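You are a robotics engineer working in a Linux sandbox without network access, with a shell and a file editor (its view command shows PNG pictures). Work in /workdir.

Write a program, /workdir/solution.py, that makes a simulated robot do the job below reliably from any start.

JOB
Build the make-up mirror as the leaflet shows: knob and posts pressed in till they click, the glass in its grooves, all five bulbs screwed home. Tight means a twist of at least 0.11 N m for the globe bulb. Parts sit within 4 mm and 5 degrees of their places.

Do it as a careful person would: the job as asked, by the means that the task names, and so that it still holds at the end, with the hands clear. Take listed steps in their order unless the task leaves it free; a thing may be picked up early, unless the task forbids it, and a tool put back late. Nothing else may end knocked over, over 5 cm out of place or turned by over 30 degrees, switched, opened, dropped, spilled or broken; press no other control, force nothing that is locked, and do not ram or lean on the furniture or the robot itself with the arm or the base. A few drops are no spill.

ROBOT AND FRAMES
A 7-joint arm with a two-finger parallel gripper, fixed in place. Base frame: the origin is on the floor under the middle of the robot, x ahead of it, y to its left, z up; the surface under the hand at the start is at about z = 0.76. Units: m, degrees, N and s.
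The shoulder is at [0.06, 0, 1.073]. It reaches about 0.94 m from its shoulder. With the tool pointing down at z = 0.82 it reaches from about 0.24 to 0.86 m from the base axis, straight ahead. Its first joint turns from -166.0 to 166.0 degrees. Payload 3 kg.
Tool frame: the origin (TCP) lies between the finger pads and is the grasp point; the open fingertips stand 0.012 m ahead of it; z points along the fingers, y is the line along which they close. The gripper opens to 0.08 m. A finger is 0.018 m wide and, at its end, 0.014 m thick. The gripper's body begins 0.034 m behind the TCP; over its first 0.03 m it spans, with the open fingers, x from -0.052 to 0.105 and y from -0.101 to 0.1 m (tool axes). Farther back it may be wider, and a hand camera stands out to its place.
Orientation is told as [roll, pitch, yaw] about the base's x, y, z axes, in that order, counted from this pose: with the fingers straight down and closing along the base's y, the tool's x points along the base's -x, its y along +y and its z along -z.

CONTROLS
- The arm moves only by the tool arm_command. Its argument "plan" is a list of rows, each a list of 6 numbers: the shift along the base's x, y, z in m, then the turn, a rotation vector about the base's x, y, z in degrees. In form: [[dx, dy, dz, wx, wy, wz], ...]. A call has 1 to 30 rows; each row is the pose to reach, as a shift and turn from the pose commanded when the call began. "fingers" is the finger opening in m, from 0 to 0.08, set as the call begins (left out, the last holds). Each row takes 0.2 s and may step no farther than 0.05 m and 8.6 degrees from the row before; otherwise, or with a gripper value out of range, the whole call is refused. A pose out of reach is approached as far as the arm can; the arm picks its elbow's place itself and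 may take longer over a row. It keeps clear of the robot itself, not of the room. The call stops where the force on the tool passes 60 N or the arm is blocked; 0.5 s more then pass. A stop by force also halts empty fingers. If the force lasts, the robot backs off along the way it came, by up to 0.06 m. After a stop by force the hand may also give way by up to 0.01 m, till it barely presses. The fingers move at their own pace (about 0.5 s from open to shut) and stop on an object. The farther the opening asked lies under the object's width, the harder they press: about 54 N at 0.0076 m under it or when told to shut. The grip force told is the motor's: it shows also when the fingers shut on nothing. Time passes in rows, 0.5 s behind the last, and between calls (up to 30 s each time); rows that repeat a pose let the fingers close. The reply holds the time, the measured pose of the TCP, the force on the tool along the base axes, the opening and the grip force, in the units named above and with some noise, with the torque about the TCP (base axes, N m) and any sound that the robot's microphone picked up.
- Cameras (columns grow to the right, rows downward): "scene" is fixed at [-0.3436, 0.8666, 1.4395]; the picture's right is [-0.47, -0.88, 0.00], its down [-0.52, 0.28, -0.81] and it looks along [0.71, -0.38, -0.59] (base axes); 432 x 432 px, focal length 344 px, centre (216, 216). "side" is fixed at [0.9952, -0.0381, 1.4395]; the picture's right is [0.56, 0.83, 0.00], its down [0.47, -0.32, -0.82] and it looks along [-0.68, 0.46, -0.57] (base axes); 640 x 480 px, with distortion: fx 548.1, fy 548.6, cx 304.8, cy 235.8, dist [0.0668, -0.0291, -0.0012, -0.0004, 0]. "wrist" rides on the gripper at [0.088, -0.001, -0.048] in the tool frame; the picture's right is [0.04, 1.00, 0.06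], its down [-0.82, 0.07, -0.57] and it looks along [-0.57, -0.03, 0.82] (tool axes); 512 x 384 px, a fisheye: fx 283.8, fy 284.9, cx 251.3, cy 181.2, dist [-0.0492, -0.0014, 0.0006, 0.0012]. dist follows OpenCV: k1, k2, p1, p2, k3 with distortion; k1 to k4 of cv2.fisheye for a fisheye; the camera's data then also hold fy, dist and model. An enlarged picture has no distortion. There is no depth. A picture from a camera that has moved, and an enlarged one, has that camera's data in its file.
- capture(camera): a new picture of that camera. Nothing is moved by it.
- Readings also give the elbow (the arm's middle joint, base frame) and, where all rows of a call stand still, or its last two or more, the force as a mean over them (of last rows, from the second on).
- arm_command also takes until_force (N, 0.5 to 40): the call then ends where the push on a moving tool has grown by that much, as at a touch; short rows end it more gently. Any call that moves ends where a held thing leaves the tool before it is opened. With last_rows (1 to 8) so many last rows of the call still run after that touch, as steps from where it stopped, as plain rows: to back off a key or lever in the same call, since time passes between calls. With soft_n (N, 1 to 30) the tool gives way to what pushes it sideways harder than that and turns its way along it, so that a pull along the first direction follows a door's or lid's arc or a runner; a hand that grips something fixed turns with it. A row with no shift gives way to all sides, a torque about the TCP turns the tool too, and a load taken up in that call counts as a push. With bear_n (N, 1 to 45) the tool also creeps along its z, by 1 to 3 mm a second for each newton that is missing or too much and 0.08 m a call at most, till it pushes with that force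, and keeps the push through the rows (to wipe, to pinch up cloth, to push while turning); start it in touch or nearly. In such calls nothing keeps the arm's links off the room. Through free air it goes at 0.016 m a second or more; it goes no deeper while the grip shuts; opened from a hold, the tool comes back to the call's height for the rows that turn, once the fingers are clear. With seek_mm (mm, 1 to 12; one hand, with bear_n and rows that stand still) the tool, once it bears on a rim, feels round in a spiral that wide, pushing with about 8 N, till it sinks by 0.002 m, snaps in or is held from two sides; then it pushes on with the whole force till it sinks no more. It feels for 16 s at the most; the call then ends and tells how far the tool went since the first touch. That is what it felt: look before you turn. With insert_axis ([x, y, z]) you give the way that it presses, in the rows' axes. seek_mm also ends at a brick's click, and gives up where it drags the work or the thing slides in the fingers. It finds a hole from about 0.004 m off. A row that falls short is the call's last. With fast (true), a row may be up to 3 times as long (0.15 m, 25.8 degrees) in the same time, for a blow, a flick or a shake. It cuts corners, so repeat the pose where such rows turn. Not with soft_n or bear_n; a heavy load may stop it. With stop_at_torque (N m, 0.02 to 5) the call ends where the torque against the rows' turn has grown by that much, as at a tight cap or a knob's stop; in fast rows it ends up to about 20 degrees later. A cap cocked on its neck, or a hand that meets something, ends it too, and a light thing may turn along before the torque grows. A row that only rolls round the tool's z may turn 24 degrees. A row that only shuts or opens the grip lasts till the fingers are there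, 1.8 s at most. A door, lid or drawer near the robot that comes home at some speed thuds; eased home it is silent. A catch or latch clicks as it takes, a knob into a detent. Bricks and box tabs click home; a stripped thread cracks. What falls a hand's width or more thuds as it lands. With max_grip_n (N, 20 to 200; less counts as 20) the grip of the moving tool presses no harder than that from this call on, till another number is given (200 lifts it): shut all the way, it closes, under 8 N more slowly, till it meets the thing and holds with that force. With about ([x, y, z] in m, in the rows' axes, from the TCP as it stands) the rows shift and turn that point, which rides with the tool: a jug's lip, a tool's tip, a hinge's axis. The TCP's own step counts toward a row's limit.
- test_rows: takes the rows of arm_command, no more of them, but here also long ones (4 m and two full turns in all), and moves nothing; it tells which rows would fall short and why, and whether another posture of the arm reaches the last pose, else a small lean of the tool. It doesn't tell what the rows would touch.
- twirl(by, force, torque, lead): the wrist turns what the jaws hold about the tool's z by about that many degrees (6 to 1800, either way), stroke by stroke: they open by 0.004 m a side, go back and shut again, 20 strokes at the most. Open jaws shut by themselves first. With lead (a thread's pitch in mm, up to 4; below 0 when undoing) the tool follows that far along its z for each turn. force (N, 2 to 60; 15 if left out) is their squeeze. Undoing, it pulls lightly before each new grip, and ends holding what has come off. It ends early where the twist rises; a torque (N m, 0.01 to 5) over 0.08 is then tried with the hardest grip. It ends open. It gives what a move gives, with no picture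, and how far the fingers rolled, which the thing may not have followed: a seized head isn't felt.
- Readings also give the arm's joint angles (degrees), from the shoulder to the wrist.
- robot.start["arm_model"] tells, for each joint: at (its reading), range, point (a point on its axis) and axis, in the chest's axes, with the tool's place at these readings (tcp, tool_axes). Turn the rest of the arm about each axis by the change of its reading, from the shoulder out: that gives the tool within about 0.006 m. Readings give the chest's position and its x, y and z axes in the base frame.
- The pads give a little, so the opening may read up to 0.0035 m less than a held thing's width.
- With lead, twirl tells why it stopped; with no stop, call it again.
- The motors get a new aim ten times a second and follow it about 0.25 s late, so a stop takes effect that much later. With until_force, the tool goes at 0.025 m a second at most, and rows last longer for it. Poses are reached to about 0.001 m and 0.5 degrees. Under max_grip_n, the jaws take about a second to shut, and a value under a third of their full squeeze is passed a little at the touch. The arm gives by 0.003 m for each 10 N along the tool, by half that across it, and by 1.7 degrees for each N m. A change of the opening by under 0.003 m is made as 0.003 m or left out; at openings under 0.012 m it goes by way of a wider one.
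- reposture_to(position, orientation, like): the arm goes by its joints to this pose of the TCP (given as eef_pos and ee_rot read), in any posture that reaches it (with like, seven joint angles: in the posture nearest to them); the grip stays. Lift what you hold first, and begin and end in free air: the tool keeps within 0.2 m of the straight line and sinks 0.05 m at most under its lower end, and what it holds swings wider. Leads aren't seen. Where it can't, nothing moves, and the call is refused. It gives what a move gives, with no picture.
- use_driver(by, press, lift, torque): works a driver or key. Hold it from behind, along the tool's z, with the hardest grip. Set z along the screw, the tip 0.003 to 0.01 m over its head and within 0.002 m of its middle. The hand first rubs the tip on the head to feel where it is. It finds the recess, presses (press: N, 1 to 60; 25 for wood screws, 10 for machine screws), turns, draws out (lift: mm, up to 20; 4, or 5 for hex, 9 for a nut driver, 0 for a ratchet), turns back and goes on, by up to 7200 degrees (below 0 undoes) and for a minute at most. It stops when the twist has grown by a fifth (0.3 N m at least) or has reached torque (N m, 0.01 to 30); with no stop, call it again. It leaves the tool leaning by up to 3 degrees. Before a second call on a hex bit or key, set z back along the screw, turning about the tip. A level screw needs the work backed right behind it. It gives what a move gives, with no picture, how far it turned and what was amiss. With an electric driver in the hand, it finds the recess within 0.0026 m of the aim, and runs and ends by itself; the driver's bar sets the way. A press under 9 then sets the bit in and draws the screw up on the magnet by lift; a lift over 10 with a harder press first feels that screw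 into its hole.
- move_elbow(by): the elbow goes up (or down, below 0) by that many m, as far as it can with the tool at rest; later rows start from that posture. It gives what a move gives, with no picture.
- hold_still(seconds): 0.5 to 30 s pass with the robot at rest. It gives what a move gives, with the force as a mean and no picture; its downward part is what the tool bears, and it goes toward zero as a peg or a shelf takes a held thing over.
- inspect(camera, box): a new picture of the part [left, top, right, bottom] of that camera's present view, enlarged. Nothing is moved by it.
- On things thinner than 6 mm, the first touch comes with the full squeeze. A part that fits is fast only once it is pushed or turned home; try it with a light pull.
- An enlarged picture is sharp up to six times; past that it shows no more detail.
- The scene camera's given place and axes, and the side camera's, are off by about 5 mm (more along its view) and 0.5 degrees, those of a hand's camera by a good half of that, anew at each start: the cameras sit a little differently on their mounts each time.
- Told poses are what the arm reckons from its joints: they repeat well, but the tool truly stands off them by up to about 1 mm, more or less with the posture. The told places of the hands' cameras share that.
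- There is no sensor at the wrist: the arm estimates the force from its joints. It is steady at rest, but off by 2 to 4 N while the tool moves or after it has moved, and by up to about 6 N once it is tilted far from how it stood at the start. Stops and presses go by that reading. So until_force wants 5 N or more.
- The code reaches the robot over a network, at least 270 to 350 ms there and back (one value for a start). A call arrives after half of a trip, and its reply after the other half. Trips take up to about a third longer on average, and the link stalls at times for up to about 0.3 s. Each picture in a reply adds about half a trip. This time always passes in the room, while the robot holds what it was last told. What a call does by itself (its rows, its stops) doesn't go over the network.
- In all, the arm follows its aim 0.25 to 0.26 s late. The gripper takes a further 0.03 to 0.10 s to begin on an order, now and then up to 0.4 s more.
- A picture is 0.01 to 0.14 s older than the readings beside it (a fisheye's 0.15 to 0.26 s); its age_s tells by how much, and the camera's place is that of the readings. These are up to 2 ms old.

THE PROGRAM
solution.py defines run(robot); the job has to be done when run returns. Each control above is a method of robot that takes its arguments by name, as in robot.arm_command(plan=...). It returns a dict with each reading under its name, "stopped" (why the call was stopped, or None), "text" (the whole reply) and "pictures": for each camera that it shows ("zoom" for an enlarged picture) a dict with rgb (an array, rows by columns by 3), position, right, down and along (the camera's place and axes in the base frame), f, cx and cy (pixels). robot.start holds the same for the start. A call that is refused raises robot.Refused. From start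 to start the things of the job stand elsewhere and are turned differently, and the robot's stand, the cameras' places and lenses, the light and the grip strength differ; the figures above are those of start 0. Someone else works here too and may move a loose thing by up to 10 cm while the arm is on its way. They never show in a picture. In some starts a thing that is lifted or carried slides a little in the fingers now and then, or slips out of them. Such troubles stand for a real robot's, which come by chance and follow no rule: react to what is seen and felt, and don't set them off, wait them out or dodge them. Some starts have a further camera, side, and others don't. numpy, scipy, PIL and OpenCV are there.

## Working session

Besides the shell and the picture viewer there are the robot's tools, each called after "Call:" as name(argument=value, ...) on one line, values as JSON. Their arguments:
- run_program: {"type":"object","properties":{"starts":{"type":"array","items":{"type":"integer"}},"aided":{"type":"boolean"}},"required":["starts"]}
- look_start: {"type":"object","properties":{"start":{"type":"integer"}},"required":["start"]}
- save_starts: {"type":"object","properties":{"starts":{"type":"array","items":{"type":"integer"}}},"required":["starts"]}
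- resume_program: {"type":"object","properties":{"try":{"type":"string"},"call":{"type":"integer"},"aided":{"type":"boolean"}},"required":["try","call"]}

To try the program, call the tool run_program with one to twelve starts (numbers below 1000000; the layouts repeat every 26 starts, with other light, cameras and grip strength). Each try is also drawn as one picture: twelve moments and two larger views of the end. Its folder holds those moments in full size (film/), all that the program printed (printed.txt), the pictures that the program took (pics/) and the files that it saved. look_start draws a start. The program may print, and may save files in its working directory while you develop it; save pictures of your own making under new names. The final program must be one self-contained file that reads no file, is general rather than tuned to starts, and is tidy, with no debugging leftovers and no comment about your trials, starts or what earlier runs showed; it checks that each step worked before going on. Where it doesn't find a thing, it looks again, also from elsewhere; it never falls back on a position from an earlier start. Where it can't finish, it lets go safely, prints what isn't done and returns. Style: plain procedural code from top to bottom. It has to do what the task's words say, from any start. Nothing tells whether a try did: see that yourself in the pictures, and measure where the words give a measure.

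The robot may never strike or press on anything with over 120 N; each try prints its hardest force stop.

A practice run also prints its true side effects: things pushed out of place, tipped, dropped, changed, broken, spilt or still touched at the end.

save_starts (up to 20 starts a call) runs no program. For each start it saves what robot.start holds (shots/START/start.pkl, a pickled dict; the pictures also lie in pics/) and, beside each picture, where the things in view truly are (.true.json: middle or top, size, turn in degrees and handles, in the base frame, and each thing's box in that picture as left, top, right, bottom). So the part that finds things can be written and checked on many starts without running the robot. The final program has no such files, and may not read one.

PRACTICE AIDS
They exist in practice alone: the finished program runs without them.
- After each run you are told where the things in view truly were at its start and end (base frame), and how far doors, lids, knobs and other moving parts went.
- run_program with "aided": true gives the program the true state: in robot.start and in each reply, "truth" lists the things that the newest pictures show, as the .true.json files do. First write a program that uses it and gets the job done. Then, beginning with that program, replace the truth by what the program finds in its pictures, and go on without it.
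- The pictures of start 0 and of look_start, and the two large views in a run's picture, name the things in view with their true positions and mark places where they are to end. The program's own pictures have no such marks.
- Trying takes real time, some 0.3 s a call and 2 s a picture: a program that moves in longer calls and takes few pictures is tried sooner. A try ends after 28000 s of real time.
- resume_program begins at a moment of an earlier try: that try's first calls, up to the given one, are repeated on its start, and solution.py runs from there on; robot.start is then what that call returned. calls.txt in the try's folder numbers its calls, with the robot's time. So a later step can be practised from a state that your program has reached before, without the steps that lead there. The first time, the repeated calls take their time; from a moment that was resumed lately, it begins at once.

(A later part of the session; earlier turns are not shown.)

```bash
cd /workdir && cat src/a_head.py src/b_arm.py src/c_cam.py
```

```text
"""Builds the make-up mirror: knob, two posts, glass, bulb rail and five bulbs.

A pose is a pair (position in m, 3 x 3 matrix of axes) in the base frame. The drawings of
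the parts are in mm; they are scaled by the kit's size, which is measured on the mirror base.
"""
import cv2
import numpy as np
from scipy import ndimage
from scipy.spatial import cKDTree
from scipy.spatial.transform import Rotation

MM = 0.001
EX, EY, EZ = np.eye(3)
LEVEL = np.eye(3)
TOOL_DOWN = np.diag([-1.0, 1.0, -1.0])
TABLE_HEIGHT = 0.76  # roughly; the true height is measured
PARTS = ['knob', 'post 1', 'post 2', 'glass', 'rail', *(f'bulb {k}' for k in range(1, 6))]

ARM = {}    # the robot, its last readings and what it holds
KIT = {}    # the kit's size and the surroundings
PLACE = {}  # the last seen pose of each part, by name


# ------------------------------------------------------------------ geometry

def unit(vector):
    return vector / np.maximum(np.linalg.norm(vector, axis=-1, keepdims=True), 1e-12)


def length(vector):
    return float(np.linalg.norm(vector))


def turn(vector):
    """The matrix of a rotation vector in degrees."""
    return cv2.Rodrigues(np.radians(np.asarray(vector, float)))[0]


def turn_of(matrix):
    return Rotation.from_matrix(matrix).as_rotvec(degrees=True)


def swing(start, end):
    """The shortest rotation vector that takes one direction to another."""
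    across = np.cross(start, end)
    return unit(across) * np.degrees(np.arctan2(length(across), start @ end))


def heading(vector):
    return np.degrees(np.arctan2(vector[..., 1], vector[..., 0]))


def wrapped(angle, low=-180.0):
    return (angle - low) % 360 + low


def compose(outer, inner):
    return outer[0] + outer[1] @ inner[0], outer[1] @ inner[1]


def inverse(pose):
    return -pose[1].T @ pose[0], pose[1].T


def shifted(pose, shift):
    return pose[0] + shift, pose[1]


def spun(pose, yaw, point=None):
    """A pose turned about the vertical through a point, or through itself."""
    point = pose[0] if point is None else point
    return point + turn(yaw * EZ) @ (pose[0] - point), turn(yaw * EZ) @ pose[1]


def levelled(pose):
    return pose[0], turn(swing(pose[1][:, 2], EZ)) @ pose[1]


def tilt_of(direction):
    return np.degrees(np.arccos(np.clip(direction[..., 2], -1, 1)))


def on_part(pose, points):
    """Points of a part's drawing, in the base frame."""
    return pose[0] + np.asarray(points, float) @ pose[1].T * (KIT['scale'] * MM)


def tool_axes(yaw, pitch=0.0, roll=0.0):
    return turn(yaw * EZ) @ turn(pitch * EY) @ turn(roll * EX) @ TOOL_DOWN


def grid(*ranges):
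    return np.stack(np.meshgrid(*ranges, indexing='ij'), axis=-1).astype(float)
# ------------------------------------------------------------------ arm

def note(reply, aim=None):
    """Keeps a reply's readings. Tells whether the call ran to its end."""
    roll, pitch, yaw = reply['ee_rot']
    pose = np.array(reply['eef_pos']), tool_axes(yaw, pitch, roll)
    whole = not reply['stopped'] and 'out of reach' not in reply['text']
    ARM.update(pose=pose, aim=pose, width=reply['width'], force=np.array(reply['ft_force']),
               torque=np.array(reply['ft_torque']), joints=np.array(reply['joint angles']))
    ARM['heard'] += str(reply.get('heard', ''))
    if aim is not None and whole:
        error = pose[0] - aim[0]
        twist = turn_of(pose[1] @ aim[1].T)
        loaded = length(ARM['force']) > 8
        share = 0.0 if loaded else 0.3 if length(error) < 1.5 * MM and length(twist) < 1 else 1.0
        ARM['aim'] = aim[0] + share * error, turn(share * twist) @ aim[1]
    return whole


def as_rows(poses):
    position, axes = ARM['aim']
    return [np.r_[p - position, turn_of(r @ axes.T)].tolist() for p, r in poses]


def follow(poses, **options):
    for first in range(0, len(poses), 20):
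        part = poses[first:first + 20]
        if not note(ARM['robot'].arm_command(plan=as_rows(part), **options), part[-1]):
            return False
    return True


def set_fingers(width, squeeze=200):
    follow([ARM['aim']], fingers=float(width), max_grip_n=squeeze)


def linkage(angles):
    """The joints' points and axes and the tool's pose, for rows of joint angles."""
    model = ARM['model']
    axes, shift = np.tile(LEVEL, (len(angles), 1, 1)), np.tile(ARM['chest'], (len(angles), 1))
    points, spins = [], []
    for joint in range(7):
        points.append(axes @ model['point'][joint] + shift)
        spins.append(axes @ model['axis'][joint])
        change = angles[:, joint, None] - model['at'][joint]
        step = Rotation.from_rotvec(spins[-1] * change, degrees=True).as_matrix()
        axes, shift = step @ axes, np.einsum('nij,nj->ni', step, shift - points[-1]) + points[-1]
    return (np.stack(points, 1), np.stack(spins, 1),
            axes @ model['tcp'] + shift, axes @ model['tool_axes'].T)


def postures(poses):
    """Elbow-up joint angles for tool poses, and the degrees left to the nearest limit."""
    positions, axes = (np.array(part) for part in zip(*poses))
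    angles = np.tile([0.0, 15, 0, 115, 0, 50, 0], (len(poses), 1))
    angles[:, 0] = heading(positions - ARM['shoulder'])
    upright = axes @ TOOL_DOWN
    yaw = np.degrees(np.arctan2(upright[:, 1, 0] - upright[:, 0, 1],
                                upright[:, 0, 0] + upright[:, 1, 1]))
    angles[:, 6] = wrapped(angles[:, 0] - yaw, -225)
    for _ in range(25):
        points, spins, tcp, tool = linkage(angles)
        error = np.hstack([positions - tcp, 0.3 * np.radians(turn_of(axes @ tool.swapaxes(1, 2)))])
        effect = np.concatenate([np.cross(spins, tcp[:, None] - points), 0.3 * spins], axis=2)
        damped = effect.swapaxes(1, 2) @ effect + 2e-4 * np.eye(6)
        change = np.degrees(effect @ np.linalg.solve(damped, error[..., None]))[..., 0]
        angles += change / np.maximum(1, np.abs(change).max(1, keepdims=True) / 15)
    low, high = ARM['model']['range'].T.copy()
    low[3] = 34  # the elbow is straight a little below this
    slack = np.minimum(angles - low, high - angles).min(1)
    return angles, np.where(np.abs(error).max(1) < MM, slack, -99)


def path(start, end, step=0.04, eased=True):
    """Poses along a straight line, rolling the way round that the last joint allows."""
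    angles = postures([start, end])[0]
    if start is ARM['aim']:
        angles[0] = ARM['joints']
    sweep = wrapped(heading(end[0] - ARM['shoulder']) - heading(start[0] - ARM['shoulder']))
    lean = swing(start[1][:, 2], end[1][:, 2])
    roll = turn_of((turn(lean) @ start[1]).T @ end[1])[2]
    roll = wrapped(roll, angles[1, 6] - angles[0, 6] - sweep - 180)
    rows = max(length(end[0] - start[0]) / step, np.hypot(length(lean), roll) / 8)
    count = max(1, int(np.ceil(rows * (1.5 if eased else 1))))
    shares = np.arange(1, count + 1) / count
    if eased:
        shares = shares ** 2 * (3 - 2 * shares)
    return [(start[0] + s * (end[0] - start[0]), turn(s * lean) @ start[1] @ turn(s * roll * EZ))
            for s in shares]


def glide(pose, step=0.04):
    return follow(path(ARM['aim'], pose, step))


def creep(pose, step=0.004, force=6):
    """Goes slowly toward a pose. Tells whether it got there without touching anything."""
    return follow(path(ARM['aim'], pose, step, eased=False), until_force=force)


def within_reach(pose):
    """The pose, drawn in or out and turned about the vertical as far as the arm needs it."""
    outward = unit((pose[0] - ARM['shoulder']) * [1, 1, 0])
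    changes = grid(np.arange(-15, 8) * 0.02, [0, -25, 25, -50, 50]).reshape(-1, 2)
    changes = changes[np.argsort(np.abs(changes) @ [1, 0.001])]
    poses = [(pose[0] + shift * outward, turn(yaw * EZ) @ pose[1]) for shift, yaw in changes]
    return poses[np.argmax(np.minimum(postures(poses)[1], 12))]
# ------------------------------------------------------------------ cameras

def hand_blocks(width):
    """The fingers and the hand as boxes in the tool frame: middle and half sizes in mm."""
    half = width / MM / 2
    blocks = [block for side in (-1, 1) for block in (
        ([0, side * (half + 7.2), 2.5], [9.2, 7.2, 9.2]),
        ([0, side * (half + 14.5), -10], [10, 5, 4]),
        ([0, side * (half + 19), -24], [10.5, 6.5, 10]))]
    blocks += [([0, 0, -46], [23, 101, 12]), ([0, 0, -82], [31, 103, 24]),
               ([-41, 0, -64], [12, 18, 19]),
               (ARM['camera'][0] / MM + [8, 0, -14], [19, 22, 17]), ([56, 0, -80], [26, 8, 14])]
    return np.array(blocks, float)


def hand_screens(tool):
    """The boxes that ride on the hand and hide things from its camera; what it holds comes last."""
    screens = [(tool[0] + tool[1] @ middle, tool[1], half + 0.5 * MM)
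               for middle, half in hand_blocks(ARM['width'])[:7] * MM]
    if ARM['held']:
        screens.append(box_of(ARM['held'], compose(tool, ARM['grip'])))
    return screens


def make_view(picture, on_hand=True):
    left, _, right = np.linalg.svd(np.array([picture[k] for k in ('right', 'down', 'along')]).T)
    return {'rgb': picture['rgb'], 'tone': np.sqrt(picture['rgb'].astype(np.float32) + 8),
            'told': (np.array(picture['position']), left @ right), 'on_hand': on_hand,
            'focal': np.array([picture['f'], picture.get('fy', picture['f'])]),
            'centre': np.array([picture['cx'], picture['cy']]) - 0.5,
            'model': picture.get('model'), 'dist': picture.get('dist'),
            'screens': hand_screens(ARM['pose']) if on_hand else []}


def view_from(tool):
    """The hand camera's data as they would be at a pose of the tool."""
    return dict(ARM['lens'], told=compose(tool, ARM['camera']), screens=hand_screens(tool))


def eye_of(view):
    """The camera's pose, with the error of the hand camera's mount taken out."""
    mount = ARM['mount'] * view['on_hand']
    return compose(view['told'], (mount[:3] * MM, turn(mount[3:])))


def lens_gain(view, square):
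    terms = {'fisheye': 4, 'radial': 2}.get(view['model'], 0)
    return 1 + sum(view['dist'][k] * square ** (k + 1) for k in range(terms))


def project(view, points):
    eye, axes = eye_of(view)
    local = (points - eye) @ axes
    off_axis = np.hypot(local[..., 0], local[..., 1]) + 1e-12
    if view['model'] == 'fisheye':
        spread = np.arctan2(off_axis, local[..., 2])
    else:
        spread = np.minimum(off_axis / np.maximum(local[..., 2], 1e-6), 1.6 if view['model'] else 1e3)
    gain = spread * lens_gain(view, spread ** 2) / off_axis
    return local[..., :2] * gain[..., None] * view['focal'] + view['centre']


def in_picture(view, pixels, border=3):
    return np.all((pixels >= border) & (pixels < np.array(view['rgb'].shape[1::-1]) - 1 - border), -1)


def sample(image, pixels, blend=cv2.INTER_LINEAR):
    return cv2.remap(image, pixels.astype(np.float32), None, blend, borderMode=cv2.BORDER_REPLICATE)


def in_sight(view, points, screens=()):
    """Which points lie in the picture, hidden neither by the hand nor by the given boxes."""
    eye = eye_of(view)[0]
    seen = in_picture(view, project(view, points))
    for middle, axes, half in [*view['screens'], *screens]:
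        start, way = (eye - middle) @ axes, (points - eye) @ axes + 1e-12
        near, far = (-half - start) / way, (half - start) / way
        enters, leaves = np.minimum(near, far).max(-1), np.maximum(near, far).min(-1)
        seen &= ~((enters < leaves) & (enters < 1) & (leaves > 0))
    return seen


def wide_view(camera='wrist'):
    return make_view(ARM['robot'].capture(camera=camera)['pictures'][camera], camera == 'wrist')


def close_view(point, radius):
    """An enlarged picture of the hand camera round a point."""
    lens = view_from(ARM['pose'])
    size = np.array(lens['rgb'].shape[1::-1])
    half = np.clip(lens['focal'][0] * np.arctan(radius / length(point - eye_of(lens)[0])), 30, 170)
    middle = np.clip(project(lens, point), half, size - half)
    box = [int(value) for value in np.r_[middle - half, middle + half]]
    return make_view(ARM['robot'].inspect(camera='wrist', box=box)['pictures']['zoom'])


def wake(robot):
    """Takes in the robot's state at the start."""
    start = robot.start
    for table in (ARM, KIT, PLACE):
        table.clear()
    model = {key: np.array(value, float) for key, value in start['arm_model'].items()}
    chest = np.array(start['chest position'])
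    ARM.update(robot=robot, model=model, chest=chest, shoulder=chest + model['point'][0],
               mount=np.zeros(6), heard='', held=None)
    KIT.update(scale=1.0, room=np.zeros((0, 3)), fitted={'base'})
    note(start)
    picture = start['pictures']['wrist']
    told = np.array(picture['position']), np.array([picture[k] for k in ('right', 'down', 'along')]).T
    ARM['camera'] = compose(inverse(ARM['pose']), told)
    ARM['lens'] = make_view(picture)
```

```bash
cd /workdir && cat src/d_parts.py src/e_fit.py src/f_move.py
```

```text
# ------------------------------------------------------------------ drawings of the parts
# A drawing lists the edges that show from an eye's place: rows of a point and a direction.

BOARD = np.array([387.5, 151.0])
BASE = np.array([122.7, 51.0, 28.7])       # half length, half width, height
POST = np.array([9.5, 11.45, 155.0])
GLASS = np.array([84.85, 1.9, 120.0])
RAIL = np.array([130.2, 19.86, 21.3])
KNOB = np.array([12.3, 12.3, 18.4])
HOLES = np.array([[-89.7, 20.9, BASE[2]], [89.7, 20.9, BASE[2]]])
SHAFT = np.array([0, -30.1, BASE[2] + 11.45])
SOCKETS = np.array([[56.56 * k, 0, 36.2] for k in range(-2, 3)])
GLOBE, CAP_END = 16.95, 38.0               # both from the globe's middle
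HOLDERS = ([([x, y, 7.2], [15, 15, 7.2]) for x, y in ((180, 0), (255, 0), (331, 0), (255, 81), (331, 81))]
           + [([x, 80, 11], [21, 22, 11]) for x in (-175, 175)]
           + [([x, -40, 11], [7.5, 12, 11]) for x in (-331, -218)])  # on the board: middle, half sizes


def line(start, end, spacing):
    start, way = np.array(start, float), np.subtract(end, start)
    count = max(2, round(length(way) / spacing))
    shares = (np.arange(count)[:, None] + 0.5) / count
    return np.hstack([start + shares * way, np.tile(unit(way), (count, 1))])


def rectangle(middle, half_x, half_y, spacing, inset=0.5):
    sides = [(half_y * EY, (half_x - inset) * EX), (half_x * EX, (half_y - inset) * EY)]
    return np.vstack([line(middle + sign * out - along, middle + sign * out + along, spacing)
                      for out, along in sides for sign in (-1, 1)])


def ring(middle, radius, count, axis=EZ):
    first = unit(np.cross(axis, [0.6, 0.8, 0.013]))
    angles = np.arange(count)[:, None] * 2 * np.pi / count
    out = np.cos(angles) * first + np.sin(angles) * np.cross(axis, first)
    return np.hstack([middle + radius * out, np.cross(axis, out)])


def drum(eye, foot, foot_radius, height, top_radius, count):
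    """The outline of an upright cylinder or cone."""
    side, top = unit(np.cross(EZ, eye - foot + 1e-6)), foot + height * EZ
    edges = [line(foot + sign * foot_radius * side, top + sign * top_radius * side, 1.5)
             for sign in (-1, 1)]
    for middle, radius, end in ((foot, foot_radius, -1), (top, top_radius, 1)):
        rim = ring(middle, radius, count)
        near = ((rim[:, :3] - middle) * (eye - rim[:, :3])).sum(1) > 0
        edges.append(rim[near != (end * (eye - middle)[2] > 0)])
    return np.vstack(edges)


def block(eye, size, rounding, spacing):
    """The outline of a block with rounded edges."""
    edges = rectangle(0 * EZ, size[0] - rounding, size[1] - rounding, spacing, 3)
    out = np.abs(edges[:, [4, 3, 5]]) * np.sign(edges[:, :3])
    near = ((eye - edges[:, :3]) * out).sum(1) > rounding
    edges[:, 2] = np.where(near, rounding, size[2] - rounding)
    grazed = unit(np.cross(edges[:, 3:], edges[:, :3] - eye))
    edges[:, :3] += rounding * grazed * np.sign((grazed * out).sum(1, keepdims=True))
    return edges


def board_edges(eye):
    return rectangle(-1.3 * EZ, *BOARD, 8, 25)


def base_edges(eye):
    holes = [rectangle(hole - deep * EZ, 10.88 - less, 12.8 - less, 2)
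             for hole in HOLES for deep, less in ((0, 0), (1.33, 1.14))]
    return np.vstack([block(eye, BASE, 3.5, 4), *holes, ring(SHAFT, 1.9, 8),
                      ring(SHAFT - 1.13 * EZ, 2.8, 12)])


def knob_edges(eye):
    return np.vstack([ring(KNOB[2] * EZ, 10.9, 40), drum(eye, 0 * EZ, KNOB[0], 16.2, KNOB[0], 40)])


def post_edges(eye):
    half_x, half_y, top = POST
    edges = [rectangle(np.array([0, sign * 7.14, top - deep]), half_x - less, 4.31 - less, 1.5)
             for sign in (-1, 1) for deep, less in ((0, 1.6), (2.63, 0))]
    for x, y in grid([-half_x, half_x], [-half_y, -2.83, 2.83, half_y]).reshape(-1, 2):
        if (eye[0] - x) * x > 0 or (abs(y) == half_y and (eye[1] - y) * y > 0):
            edges.append(line([x, y, 24], [x, y, top - 3], 6))
    return np.vstack(edges)


def glass_edges(eye):
    half_x, half_y, top = GLASS
    near = np.sign(eye[1]) * half_y
    edges = [rectangle(top * EZ, half_x, half_y, 4)]
    if abs(eye[1]) > 10:
        edges.append(line([-half_x, near, 0], [half_x, near, 0], 6))
    for x, y in grid([-half_x, half_x], [-half_y, half_y]).reshape(-1, 2):
        if (eye[0] - x) * x > 0 or (eye[1] - y) * y > 0:
            edges.append(line([x, y, 0], [x, y, top], 4))
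    return np.vstack(edges)


def rail_edges(eye):
    rims = [ring(socket - deep * EZ, radius, 20)
            for socket in SOCKETS for deep, radius in ((0, 10.83), (0, 7.6), (1.05, 6.74))]
    return np.vstack([block(eye, RAIL, 2.9, 4), *rims])


def globe_edges(eye):
    share = min(GLOBE / length(eye), 0.9)
    return ring(eye * share ** 2, GLOBE * np.sqrt(1 - share ** 2), 60, unit(eye))


def bulb_edges(eye):
    globe = globe_edges(eye)
    stem = np.vstack([drum(eye, -24.8 * EZ, 9.0, 9.8, 9.9, 24), drum(eye, -36 * EZ, 6.07, 11, 6.07, 16)])
    stem = stem[(np.abs(stem[:, 5]) > 0.5) | (stem[:, 2] < -26)]
    way = unit(stem[:, :3] - eye)
    behind = (np.linalg.norm(np.cross(way, eye), axis=1) < GLOBE) & (stem[:, :3] @ eye < 0)
    covered = (np.abs(globe[:, :3] @ unit(np.cross(EZ, eye))) < 10) & (globe[:, 2] < -8)
    return np.vstack([globe[~covered], stem[~behind]])


DRAWINGS = {'base': base_edges, 'knob': knob_edges, 'post': post_edges, 'glass': glass_edges,
            'rail': rail_edges, 'bulb': bulb_edges}
SIZES = {'base': BASE, 'knob': KNOB, 'post': POST, 'glass': GLASS, 'rail': RAIL}


def kind_of(name):
    return name.split()[0]


def box_of(name, pose):
    """A part as a box: middle, axes and half sizes."""
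    if kind_of(name) == 'bulb':
        return on_part(pose, -11 * EZ), pose[1], np.array([13, 13, 27]) * MM
    half = SIZES[kind_of(name)] * [1, 1, 0.5]
    return on_part(pose, half[2] * EZ), pose[1], half * KIT['scale'] * MM


def screens_but(*names):
    return [box_of(name, pose) for name, pose in PLACE.items()
            if name not in ('board', ARM['held'], *names)]


def box_skin(middle, half, spacing=4):
    points = grid(*(np.linspace(-h, h, int(2 * h / spacing) + 2) for h in half)).reshape(-1, 3)
    return middle + points[(np.abs(points) == half)[:, :2].any(1) | (points[:, 2] == half[2])]


def round_skin(middle, heights, radii):
    return np.vstack([ring(middle + z * EZ, np.interp(z, heights, radii), 20)[:, :3]
                      for z in np.linspace(heights[0], heights[-1], 2 + int(np.ptp(heights) / 3))])


def skin_of(kind):
    """Points all over a part's surface."""
    if kind == 'board':
        return np.vstack([box_skin(*holder) for holder in HOLDERS])
    if kind == 'bulb':
        return round_skin(0 * EZ, [-38, -26, -25, -14, -9, -3, 3, 9, 14, 17],
                          [6, 6, 9, 10, 14.4, 16.8, 16.8, 14.4, 9.6, 3])
    if kind == 'knob':
        return round_skin(0 * EZ, [0, KNOB[2]], KNOB[:2])
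    half = SIZES[kind] * [1, 1, 0.5]
    skin = [box_skin(half[2] * EZ, half, 5 if kind == 'rail' else 7)]
    if kind == 'rail':
        skin += [round_skin(socket, [-6, 0], [11, 11]) for socket in SOCKETS]
    return np.vstack(skin)
# ------------------------------------------------------------------ fitting drawings to pictures

def edges_in(view, drawing, pose, screens):
    edges = drawing((eye_of(view)[0] - pose[0]) @ pose[1] / (KIT['scale'] * MM))
    points, ways = on_part(pose, edges[:, :3]), edges[:, 3:] @ pose[1].T
    seen = in_sight(view, points, screens)
    return points[seen], ways[seen]


def search_edges(view, points, ways, reach):
    """Looks across each edge, reach mm to either side, for the nearest clear one in the picture.

    Gives the directions of the search, the offsets found and a pixel's size in mm, and how
    clear each find is, from 0 to 1.
    """
    sides = unit(np.cross(ways, points - eye_of(view)[0]))
    pixels = project(view, points)
    along = unit(project(view, points + 0.1 * MM * ways) - pixels)
    across = along[:, ::-1] * [-1, 1]
    gain = ((project(view, points + MM * sides) - pixels) * across).sum(1)
    span = np.maximum(reach * np.abs(gain), 2.0)
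    count = int(min(50, np.ceil(2 * np.median(span))))
    shares = np.linspace(-1, 1, 2 * count + 1)
    spots = pixels[:, None] + (shares * span[:, None])[..., None] * across[:, None]
    stride = np.maximum(0.8, span / count)[:, None]
    step = sum(sign * sample(view['tone'], spots + (stride * (sign * across + k * along))[:, None],
                             cv2.INTER_CUBIC) for sign in (-1, 1) for k in (-2, 0, 2))
    step = np.linalg.norm(step, axis=2) / 3
    before, here, after = step[:, :-2], step[:, 1:-1], step[:, 2:]
    merit = ((here >= before) & (here > after)) * here / (here + 1) * np.exp(-shares[1:-1] ** 2)
    best = np.arange(len(points)), merit.argmax(1)
    finer = 0.5 * (before - after)[best] / np.minimum((before + after - 2 * here)[best], -1e-6)
    offsets = (shares[1:-1][best[1]] + np.clip(finer, -1, 1) / count) * span / gain
    return sides, offsets, 1 / np.abs(gain), (merit[best] > 0) * np.clip((here[best] - 0.25) / 0.6, 0, 1)


def fit(views, drawing, pose, play, reaches=(3, 2, 1.5, 1, 0.7, 0.5), pivot=None, screens=(),
        calibrate=False):
    """Moves a drawing onto its edges in the pictures. Gives its pose and the share that matches.

    play tells how far it may shift (mm) and turn (degrees) along the pivot's axes. With
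    calibrate, the kit's size and the error of the camera's mount are found as well.
    """
    centre, axes = pivot or (pose[0], LEVEL)
    play = np.r_[play, calibrate * np.array([0.03, 3, 3, 3, 0.3, 0.3, 0.3])] + 1e-9
    moved = np.r_[np.zeros(7), calibrate * ARM['mount']] / play
    match = 0.0
    for reach in reaches:
        rows = []
        for view in views:
            points, ways = edges_in(view, drawing, pose, screens)
            if len(points) < 8:
                continue
            sides, offsets, grain, clear = search_edges(view, points, ways, reach)
            eye, eye_axes = eye_of(view)
            rows.append(np.c_[sides @ axes, np.radians(np.cross(points - centre, sides)) @ axes / MM,
                              (sides * (points - pose[0])).sum(1) / MM, -sides @ eye_axes,
                              -np.radians(np.cross(points - eye, sides)) @ eye_axes / MM,
                              offsets, grain, clear])
        if not rows:
            return pose, 0.0
        rows = np.vstack(rows)
        effect, (offsets, grain, clear) = rows[:, :13] * play, rows[:, 13:].T
        change = np.zeros(13)
        for _ in range(6):
            miss = (effect @ change - offsets) / (0.3 * np.maximum(reach, 1.5 * grain))
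            weighted = effect.T * clear / (1 + miss ** 2) / (0.25 + grain ** 2)
            change = np.linalg.solve(weighted @ effect + np.eye(13), weighted @ offsets - moved)
        match = np.mean(clear * np.exp(-((effect @ change - offsets) / (0.3 + 0.6 * grain)) ** 2))
        moved += change
        change *= play
        spin = turn(axes @ change[3:6])
        pose = centre + spin @ (pose[0] - centre) + axes @ change[:3] * MM, spin @ pose[1]
        centre = centre + axes @ change[:3] * MM
        KIT['scale'] *= 1 + change[6]
        ARM['mount'] = ARM['mount'] + change[7:]
    return pose, float(match)
# ------------------------------------------------------------------ keeping clear

def obstacles(*skipped):
    skins = [on_part(pose, skin_of(kind_of(name))) for name, pose in PLACE.items()
             if name not in (ARM['held'], *skipped)]
    return cKDTree(np.vstack([KIT['room'], *skins]))


def box_gaps(points, middles, halves):
    """For each box, the distance to the nearest point; below zero where one lies inside."""
    if not len(points):
        return np.full(len(middles), np.inf)
    over = np.abs(points[:, None] - middles) - halves
    return (np.linalg.norm(np.maximum(over, 0), axis=2) + np.minimum(over.max(2), 0)).min(0)


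def leeway(poses, width, around, laden=False):
    """For each tool pose the room that is left, in mm; a joint near its limit counts alike."""
    angles, slack = postures(poses)
    joints, spins, tcp, tool = linkage(angles)
    forearm = joints[:, 3] - joints[:, 5]
    balls = [(tcp - 0.13 * tool[:, :, 2], 58), (tcp - 0.21 * tool[:, :, 2], 62),
             (joints[:, 5] + 0.06 * spins[:, 5], 62), (joints[:, 5] - 0.06 * spins[:, 5], 62),
             (joints[:, 5], 66), (joints[:, 5] + forearm / 3, 85), (joints[:, 5] + forearm / 1.5, 85)]
    room = np.min([around.query(middle, distance_upper_bound=0.15)[0] / MM - radius
                   for middle, radius in balls], axis=0)
    room = np.minimum(room, np.minimum(2 * slack - 6, 30))
    middles, halves = hand_blocks(width).swapaxes(0, 1)
    spare = np.where(np.arange(len(middles)) < 6, 0, 4)
    for index in np.flatnonzero(room > 0):
        position, axes = poses[index]
        lowest = (position[2] - PLACE['board'][0][2]) / MM + middles @ axes[2] - halves @ np.abs(axes[2])
        points = (around.data - position) @ axes / MM
        points = points[(np.abs(points - [30, 0, -48]) < [120, 133, 90]).all(1)]
        by_fingers = points[(np.abs(points[:, 0]) < 40) & (np.abs(points[:, 1]) < 80)]
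        gaps = np.r_[box_gaps(by_fingers, middles[:6], halves[:6]),
                     box_gaps(points[points[:, 2] < -5], middles[6:], halves[6:])]
        room[index] = min(room[index], (np.minimum(gaps, lowest + 4 - spare) - spare).min())
        if laden:
            middle, box_axes, half = box_of(ARM['held'], compose(poses[index], ARM['grip']))
            room[index] = min(room[index], box_gaps((around.data - middle) @ box_axes, [0], [half])[0] / MM)
    return room


def travel(goal):
    """Goes to a pose in free air, straight or over the things in between."""
    start, around, laden = ARM['aim'], obstacles(), bool(ARM['held'])
    wanted = min(25, leeway([start, goal], ARM['width'], around, laden).min() - 1)
    routes = []
    for height in (None, 0.2, 0.26, 0.32, 0.38, 0.44):
        if height is None and length((goal[0] - start[0])[:2]) > 0.12:
            continue
        stops = [start, goal]
        if height:
            rises = [PLACE['board'][0][2] + height - end[0][2] for end in stops]
            stops[1:1] = [within_reach(shifted(end, rise * EZ))
                          for end, rise in zip(stops, rises) if rise > 0.01]
        legs = list(zip(stops, stops[1:]))
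        checked = [pose for leg in legs for pose in path(*leg, 0.015, eased=False)]
        routes.append((leeway(checked, ARM['width'], around, laden).min(), legs))
        if routes[-1][0] >= wanted:
            break
    room, legs = max(routes, key=lambda route: route[0])
    if room < wanted: print('   travel: room %.1f wanted %.1f' % (room, wanted))  #D
    if room < min(wanted, 2):
        raise RuntimeError('there is no clear way')
    if not follow([pose for leg in legs for pose in path(*leg)]):
        raise RuntimeError('the arm was stopped on its way')


def go_and_see(name, points, axes, distance):
    """Brings the camera to where it sees these points of a part, with the tool's axes and the
    distance as near to the given ones as it can."""
    points = np.reshape(points, (-1, 3))
    middle, screens = points.mean(0), screens_but(name)
    upright = turn(swing(axes[:, 2], -EZ)) @ axes
    outward = turn(20 * np.cross(-EZ, unit(middle - ARM['shoulder'])))
    poses, costs = [], []
    for number, gaze in enumerate(([0, -32, 0], [0, -16, 0], [15, -30, 0], [-15, -30, 0])):
        for yaw, farther in grid(range(-180, 180, 20), [0, 0.05, 0.1, 0.17]).reshape(-1, 2):
            sight, turned = ARM['camera'][0] + (distance + farther) * turn(gaze)[:, 2], turn(yaw * EZ)
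            for rank, tool in enumerate((turned @ axes, turned @ upright, outward @ turned @ upright)):
                poses.append((middle - tool @ sight, tool))
                hidden = 1 - in_sight(view_from(poses[-1]), points, screens).mean()
                costs.append(abs(yaw) / 40 + farther * 25 + (number > 0) * 0.4 + rank * 0.7 + 8 * hidden)
    around = obstacles()
    for batch in np.array_split(np.argsort(costs), 18):
        for index, room in zip(batch, leeway([poses[k] for k in batch], ARM['width'], around,
                                             bool(ARM['held']))):
            if room > 15:
                return travel(poses[index])
    raise RuntimeError(f'there is no place to see the {name} from')
```

```bash
cd /workdir && cat src/g_find.py
```

```text
# ------------------------------------------------------------------ finding things

def tealness(rgb):
    red, green, blue = np.moveaxis(rgb.astype(np.float32), -1, 0)
    return (np.minimum(green, 1.15 * blue) - red) / (green + red + 20)


def rough_board(views):
    """Where the teal board lies, with its y away from the robot, or None."""
    step = 8 * MM
    ground = grid(np.arange(-0.6, 1.3, step), np.arange(-1.3, 1.3, step), [TABLE_HEIGHT])[:, :, 0]
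    teal = np.zeros(ground.shape[:2], np.float32)
    for view in views:
        shade = np.clip(sample(tealness(view['rgb']), project(view, ground)), -0.1, 0.1)
        teal += shade * in_sight(view, ground) / 0.1
    spots = grid(np.arange(-58, 59), np.arange(-58, 59), [0])[:, :, 0] * step / MM
    within_reach = np.linalg.norm(ground[..., :2], axis=-1) < 0.9
    found = []
    for yaw in range(0, 180, 2):
        outside = (np.abs(spots @ turn(yaw * EZ))[..., :2] - BOARD).max(-1)
        inner, outer = (outside < 0) & (outside > -40), (outside > 0) & (outside < 40)
        match = cv2.filter2D(teal, -1, inner / inner.sum() - outer / outer.sum()) * within_reach
        found.append((match.max(), yaw, ground.reshape(-1, 3)[match.argmax()]))
    match, yaw, middle = max(found)
    away = turn(yaw * EZ)[:, 1] @ middle > 0
    return (middle, turn((yaw if away else yaw - 180) * EZ)) if match > 0.7 else None


def edge_map(views, points, screens):
    """The edges that the pictures show on a level plane: two layers for the run of the level
    ones, and one for those that stand upright."""
    total, weights = 0, 0.7
    for view in views:
        steep = unit(eye_of(view)[0] - points)[..., 2]
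        tables = (project(view, points), in_sight(view, points, screens) * np.clip(steep, 0, 1) ** 2,
                  unit(np.dstack(np.gradient(steep))))
        pixels, weight, rays = (cv2.resize(table.astype(np.float32), None, fx=5, fy=5) for table in tables)
        tone = cv2.GaussianBlur(sample(view['tone'], pixels), (0, 0), 0.7)
        slope = cv2.Sobel(tone, -1, 0, 1, scale=0.25) + 1j * cv2.Sobel(tone, -1, 1, 0, scale=0.25)
        run = -(slope ** 2).sum(2)
        run *= weight / (np.abs(run) + 0.3)
        upright = run * (rays[..., 0] - 1j * rays[..., 1]) ** 2
        total, weights = total + np.array([run.real, run.imag, upright.real]), weights + weight
    return ndimage.gaussian_filter(total / weights, (0, 0.8, 0.8))


def candidates(views, drawing, area, half_size, yaws, count, screens=()):
    """The upright poses in a level area at which a drawing matches best."""
    step, scale = 1.5 * MM, KIT['scale'] * MM
    ground = grid(*(np.arange(-n, n + 1) for n in np.round(np.divide(half_size, 5 * step))), [0])
    ground = area[0] + 5 * step * ground[:, :, 0] @ area[1].T
    level, upright = drawing(np.array([0.01, 0.01, 1e4])), drawing(np.array([500, 500, 1e4]))
    level, upright = level[np.abs(level[:, 5]) < 0.1], upright[np.abs(upright[:, 5]) > 0.9]
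    # An edge that runs on beyond the part's ends belongs to something else and counts against it.
    beyond = np.ptp(level[:, 0]) * np.eye(6)[0]
    votes = np.r_[np.repeat([-0.5, 1, -0.5], len(level)), np.ones(len(upright))]
    level = np.vstack([level - beyond, level, level + beyond])
    edges = np.vstack([level, upright])
    layers = np.r_[(level[:, 2].max() - level[:, 2]) // 8, -1 - upright[:, 2] // 40]
    maps = {layer: edge_map(views, ground + edges[layers == layer, 2].mean() * scale * EZ, screens)
            for layer in set(layers)}
    if len(upright):
        maps[-1] = np.mean([maps.pop(layer) for layer in set(layers[layers < 0])], axis=0)
    best, best_yaw = -1, 0
    for yaw in yaws:
        cells = np.round(edges[:, :3] @ turn(yaw * EZ).T * scale / step).astype(int)[:, :2]
        doubled, half = np.radians(2 * (heading(edges[:, 3:]) + yaw)), np.abs(cells).max(0)
        runs, match = [votes * np.cos(doubled), votes * np.sin(doubled), votes], 0
        for layer, channel in [(layer, k) for layer in maps for k in ((2,) if layer < 0 else (0, 1))]:
            stencil, chosen = np.zeros(2 * half + 1), np.maximum(layers, -1) == layer
            np.add.at(stencil, tuple((cells + half)[chosen].T), runs[channel][chosen])
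            match = match + cv2.filter2D(maps[layer][channel], -1, stencil)
        best, best_yaw = np.maximum(best, match), np.where(match > best, yaw, best_yaw)
    peaks = np.argwhere(best == ndimage.maximum_filter(best, 9))
    peaks = peaks[np.argsort(-best[tuple(peaks.T)])[:count]]
    return [compose(area, (np.r_[peak - (np.array(best.shape) - 1) / 2, 0] * step,
                           turn(best_yaw[tuple(peak)] * EZ))) for peak in peaks]


def surface_points(views):
    """Points on patterned surfaces, from pictures that were taken close to each other."""
    eye, axes = eye_of(views[0])
    spread = grid(np.linspace(-0.66, 0.66, 80), np.linspace(-0.86, 0.86, 104))[..., ::-1]
    angle = np.linalg.norm(spread, axis=-1, keepdims=True)
    rays = np.dstack([spread * np.sinc(angle / np.pi), np.cos(angle)]) @ axes.T
    patterns = [view['tone'] - cv2.GaussianBlur(view['tone'], (0, 0), 4) for view in views]
    nearness, costs = np.linspace(0.05, 4.5, 110), []
    for near in nearness:
        first, *others = (sample(pattern, cv2.resize(project(view, eye + rays / near), None, fx=4, fy=4))
                          for view, pattern in zip(views, patterns))
        costs.append(cv2.blur(sum((other - first) ** 2 for other in others).sum(2), (8, 8))[2::4, 2::4])
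    costs = np.array(costs)
    best = costs.argmin(0)
    rival = np.where(np.abs(np.arange(len(costs))[:, None, None] - best) > 4, costs, np.inf).min(0)
    sure = rival > 2 * costs.min(0) + 0.02
    agree = sum(np.roll(sure, step, (0, 1)) & (np.abs(np.roll(best, step, (0, 1)) - best) <= 1)
                for step in grid(range(-1, 2), range(-1, 2)).reshape(-1, 2).astype(int))
    return (eye + rays / nearness[best][..., None])[sure & (agree >= 4)]


def colour_at(views, point, screens):
    colours = [sample(view['rgb'], project(view, point)[None, None])[0, 0]
               for view in views if in_sight(view, point, screens)]
    return np.median(colours, axis=0) if len(colours) > 1 else np.zeros(3)


def right_colour(kind, views, pose, screens):
    """Bulbs are white; the knob and the posts are brass."""
    red, green, blue = colour_at(views, box_of(kind, pose)[0], screens)
    if kind == 'bulb':
        return min(red, green, blue) > max(40, 0.68 * max(red, green, blue))
    return kind not in ('knob', 'post') or red > 1.3 * blue


def aim_bulb(views, middle, screens):
    """A bulb's pose round its globe's middle, with the share of its edges that match."""
    poses = [(middle, turn(yaw * EZ) @ turn(tilt * EY))
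             for yaw in range(0, 360, 15) for tilt in (70, 90)] + [(middle, LEVEL)]
    play = [0.5, 0.5, 0.5, 12, 12, 12]
    rough = sorted((fit(views, bulb_edges, pose, play, (3, 2), screens=screens) for pose in poses),
                   key=lambda found: -found[1])
    return best_of(fit(views, bulb_edges, pose, play, (2, 1.5, 1), screens=screens)
                   for pose, _ in rough[:5])


def best_of(finds):
    return max(finds, key=lambda found: found[1])


def find_parts(views, kind, count):
    """The poses of so many parts of a kind on and round the board, or of fewer."""
    yaws = {'glass': range(180), 'rail': range(180), 'post': range(0, 180, 10)}.get(kind, [0])
    drawing, heights, play = DRAWINGS[kind], [0], [4, 4, 0.5, 0, 0, 5]
    if kind == 'bulb':
        drawing, heights, play = globe_edges, [12, 19, 30, 40], [5, 5, 8, 0, 0, 0]
    screens, finds = screens_but(), []
    for height in heights:
        area = on_part(PLACE['board'], [50, 30, height]), PLACE['board'][1]
        for pose in candidates(views, drawing, area, (0.6, 0.33), yaws, 24, screens):
            turns = (0, 90) if kind == 'post' else (0,)
            finds += [fit(views, drawing, spun(pose, yaw), play, (4, 3, 2, 1.5), screens=screens)
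                      for yaw in turns]
    poses = []
    for pose, match in sorted(finds, key=lambda found: -found[1]):
        apart = all(length(pose[0] - other[0]) > 0.025 for other in poses)
        if apart and len(poses) <= count and right_colour(kind, views, pose, screens): print('%s%.2f' % (kind[0] if len(poses) < count else '/', match), end=' ')  #D
        if apart and len(poses) == count and right_colour(kind, views, pose, screens): break  #D
        if len(poses) < count and match > 0.36 and apart and right_colour(kind, views, pose, screens):
            poses.append(aim_bulb(views, pose[0], screens)[0] if kind == 'bulb' else pose)
    return poses


def move_mirror(name, pose):
    """Takes a new pose of a fitted part, and moves all the others with it."""
    change = compose(pose, inverse(PLACE[name]))
    for part in KIT['fitted']:
        PLACE[part] = compose(change, PLACE[part])


def find_base(views):
    """Finds the mirror base and with it the board's height, the kit's size and the mount."""
    finds = []
    for height in range(-14, 23, 6):
        area = shifted(PLACE['board'], height * MM * EZ)
        for pose in candidates(views, base_edges, area, (0.36, 0.27), range(-44, 45, 2), 2):
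            pose, match = fit(views, base_edges, pose, [10, 10, 10, 0, 0, 3], (6, 5, 4, 3, 2, 2, 1.5),
                              calibrate=True)
            finds.append(((pose, KIT['scale'], ARM['mount']), match))
            KIT['scale'], ARM['mount'] = 1.0, np.zeros(6)
    found, match = best_of(finds)
    print('   base %.2f' % match, found[1:])  #D
    if match < 0.4:
        raise RuntimeError('the mirror base is not to be seen')
    PLACE['base'], KIT['scale'], ARM['mount'] = found


def find_board(views):
    rough = np.r_[PLACE['board'][0][:2], PLACE['base'][0][2]], PLACE['board'][1]
    PLACE['board'] = best_of(fit(views, board_edges, (on_part(rough, [*shift, 0]), rough[1]),
                                 [20, 20, 0, 0, 0, 3], (16, 12, 8, 5, 3, 2))
                             for shift in grid([-15, 0, 15], [-8, 8]).reshape(-1, 2))[0]


def calibrate(wide_views):
    """Measures the base closely from all sides, with the hand tilted each way."""
    base, views = PLACE['base'], []
    middle, yaw = on_part(base, BASE[2] * EZ), heading(base[1][:, 1])
    for about, pitch, roll in ((175, 30, 0), (90, 10, 0), (0, 10, -28), (0, -18, 0), (0, 10, 28), (-70, 10, 0)):
        go_and_see('base', on_part(base, [*HOLES, SHAFT]), tool_axes(yaw + about, pitch, roll), 0.28)
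        views.append(close_view(middle, 0.14))
    before = KIT['scale'], ARM['mount']
    pose, match = fit(views + wide_views, base_edges, base, [10, 10, 10, 0, 0, 3],
                      (4, 3, 2, 2, 1.5, 1, 1, 0.7, 0.5), screens=screens_but('base'), calibrate=True)
    print('   calibrate %.2f' % match, KIT['scale'], ARM['mount'], pose[0] * 1000)  #D
    if match < 0.45:
        KIT['scale'], ARM['mount'] = before
        raise RuntimeError('the mirror base could not be measured')
    PLACE['base'], KIT['measured'] = pose, True


def map_room(sets):
    """Notes the surfaces off the board; what rises out of the pictures is taken to go on upward."""
    points = np.vstack([surface_points(views) for views in sets])
    local = (points - PLACE['board'][0]) @ PLACE['board'][1] / (KIT['scale'] * MM)
    beside = (np.abs(local[:, :2]) - BOARD).max(1)
    chosen = (local[:, 2] > 12) & (beside > 12) & (beside < 350)
    tall = points[chosen & (local[:, 2] > 240)][::6]
    KIT['room'] = np.vstack([points[chosen], *(tall + 0.03 * k * EZ for k in range(1, 8))])


def scan_table(offset):
    """Pictures of the work from its front, in sets of three for depth, and from its back."""
    board, sets, views = PLACE['board'], [], []
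    yaw, height = heading(board[1][:, 1]), 360 if ARM['held'] else 310
    for x in (400, 180, -40, -260):
        station = within_reach((on_part(board, [x + offset, -175, height]), tool_axes(yaw, -10)))
        travel(station)
        sets.append([wide_view()])
        for shift in ([-20, 0, 45], [-50, 0, 0]):
            glide(shifted(station, board[1] @ shift * MM))
            sets[-1].append(wide_view())
    map_room(sets)
    for x in (-270, -100, 70, 240, 410):
        stations = [within_reach((on_part(board, [x + offset, y, height]), tool_axes(yaw + 180, 15)))
                    for y in (60, 30, 0, -40, -80)]
        travel(stations[np.argmax(np.minimum(leeway(stations, ARM['width'], obstacles()), 17))])
        views.append(wide_view())
    return sets, [views[0] for views in sets] + views


def find_loose_parts(views):
    loose = [name for name in PARTS if name not in KIT['fitted'] and name != ARM['held']]
    for name in loose:
        PLACE.pop(name, None)
    for kind in ('glass', 'rail', 'post', 'bulb', 'knob'):
        names = [name for name in loose if kind_of(name) == kind]
        if names:
            PLACE.update(zip(names, find_parts(views, kind, len(names))))


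def survey():
    """Looks over the whole table, each time from slightly other places, and notes all parts."""
    KIT['surveys'] = KIT.get('surveys', 0) + 1
    sets, views = scan_table((-50, 0, 50)[KIT['surveys'] % 3])
    if 'measured' in KIT:
        finds = [fit(views, base_edges, pose, [5, 5, 0, 0, 0, 3], (4, 3, 2, 1.5, 1))
                 for pose in candidates(views, base_edges, PLACE['base'], (0.3, 0.25), range(-88, 89, 2), 6)]
        move_mirror('base', best_of(finds)[0])
    else:
        find_base(views)
        find_board(views)
        for names in (['glass'], ['post 1', 'post 2']):
            PLACE.update(zip(names, find_parts(views, kind_of(names[0]), len(names))))
        calibrate(views)
    find_board(views)
    find_loose_parts(views)
    map_room(sets)
    parts = np.vstack([on_part(pose, skin_of(kind_of(name))) for name, pose in PLACE.items()])
    KIT['room'] = KIT['room'][cKDTree(parts).query(KIT['room'])[0] > 18 * MM]
```

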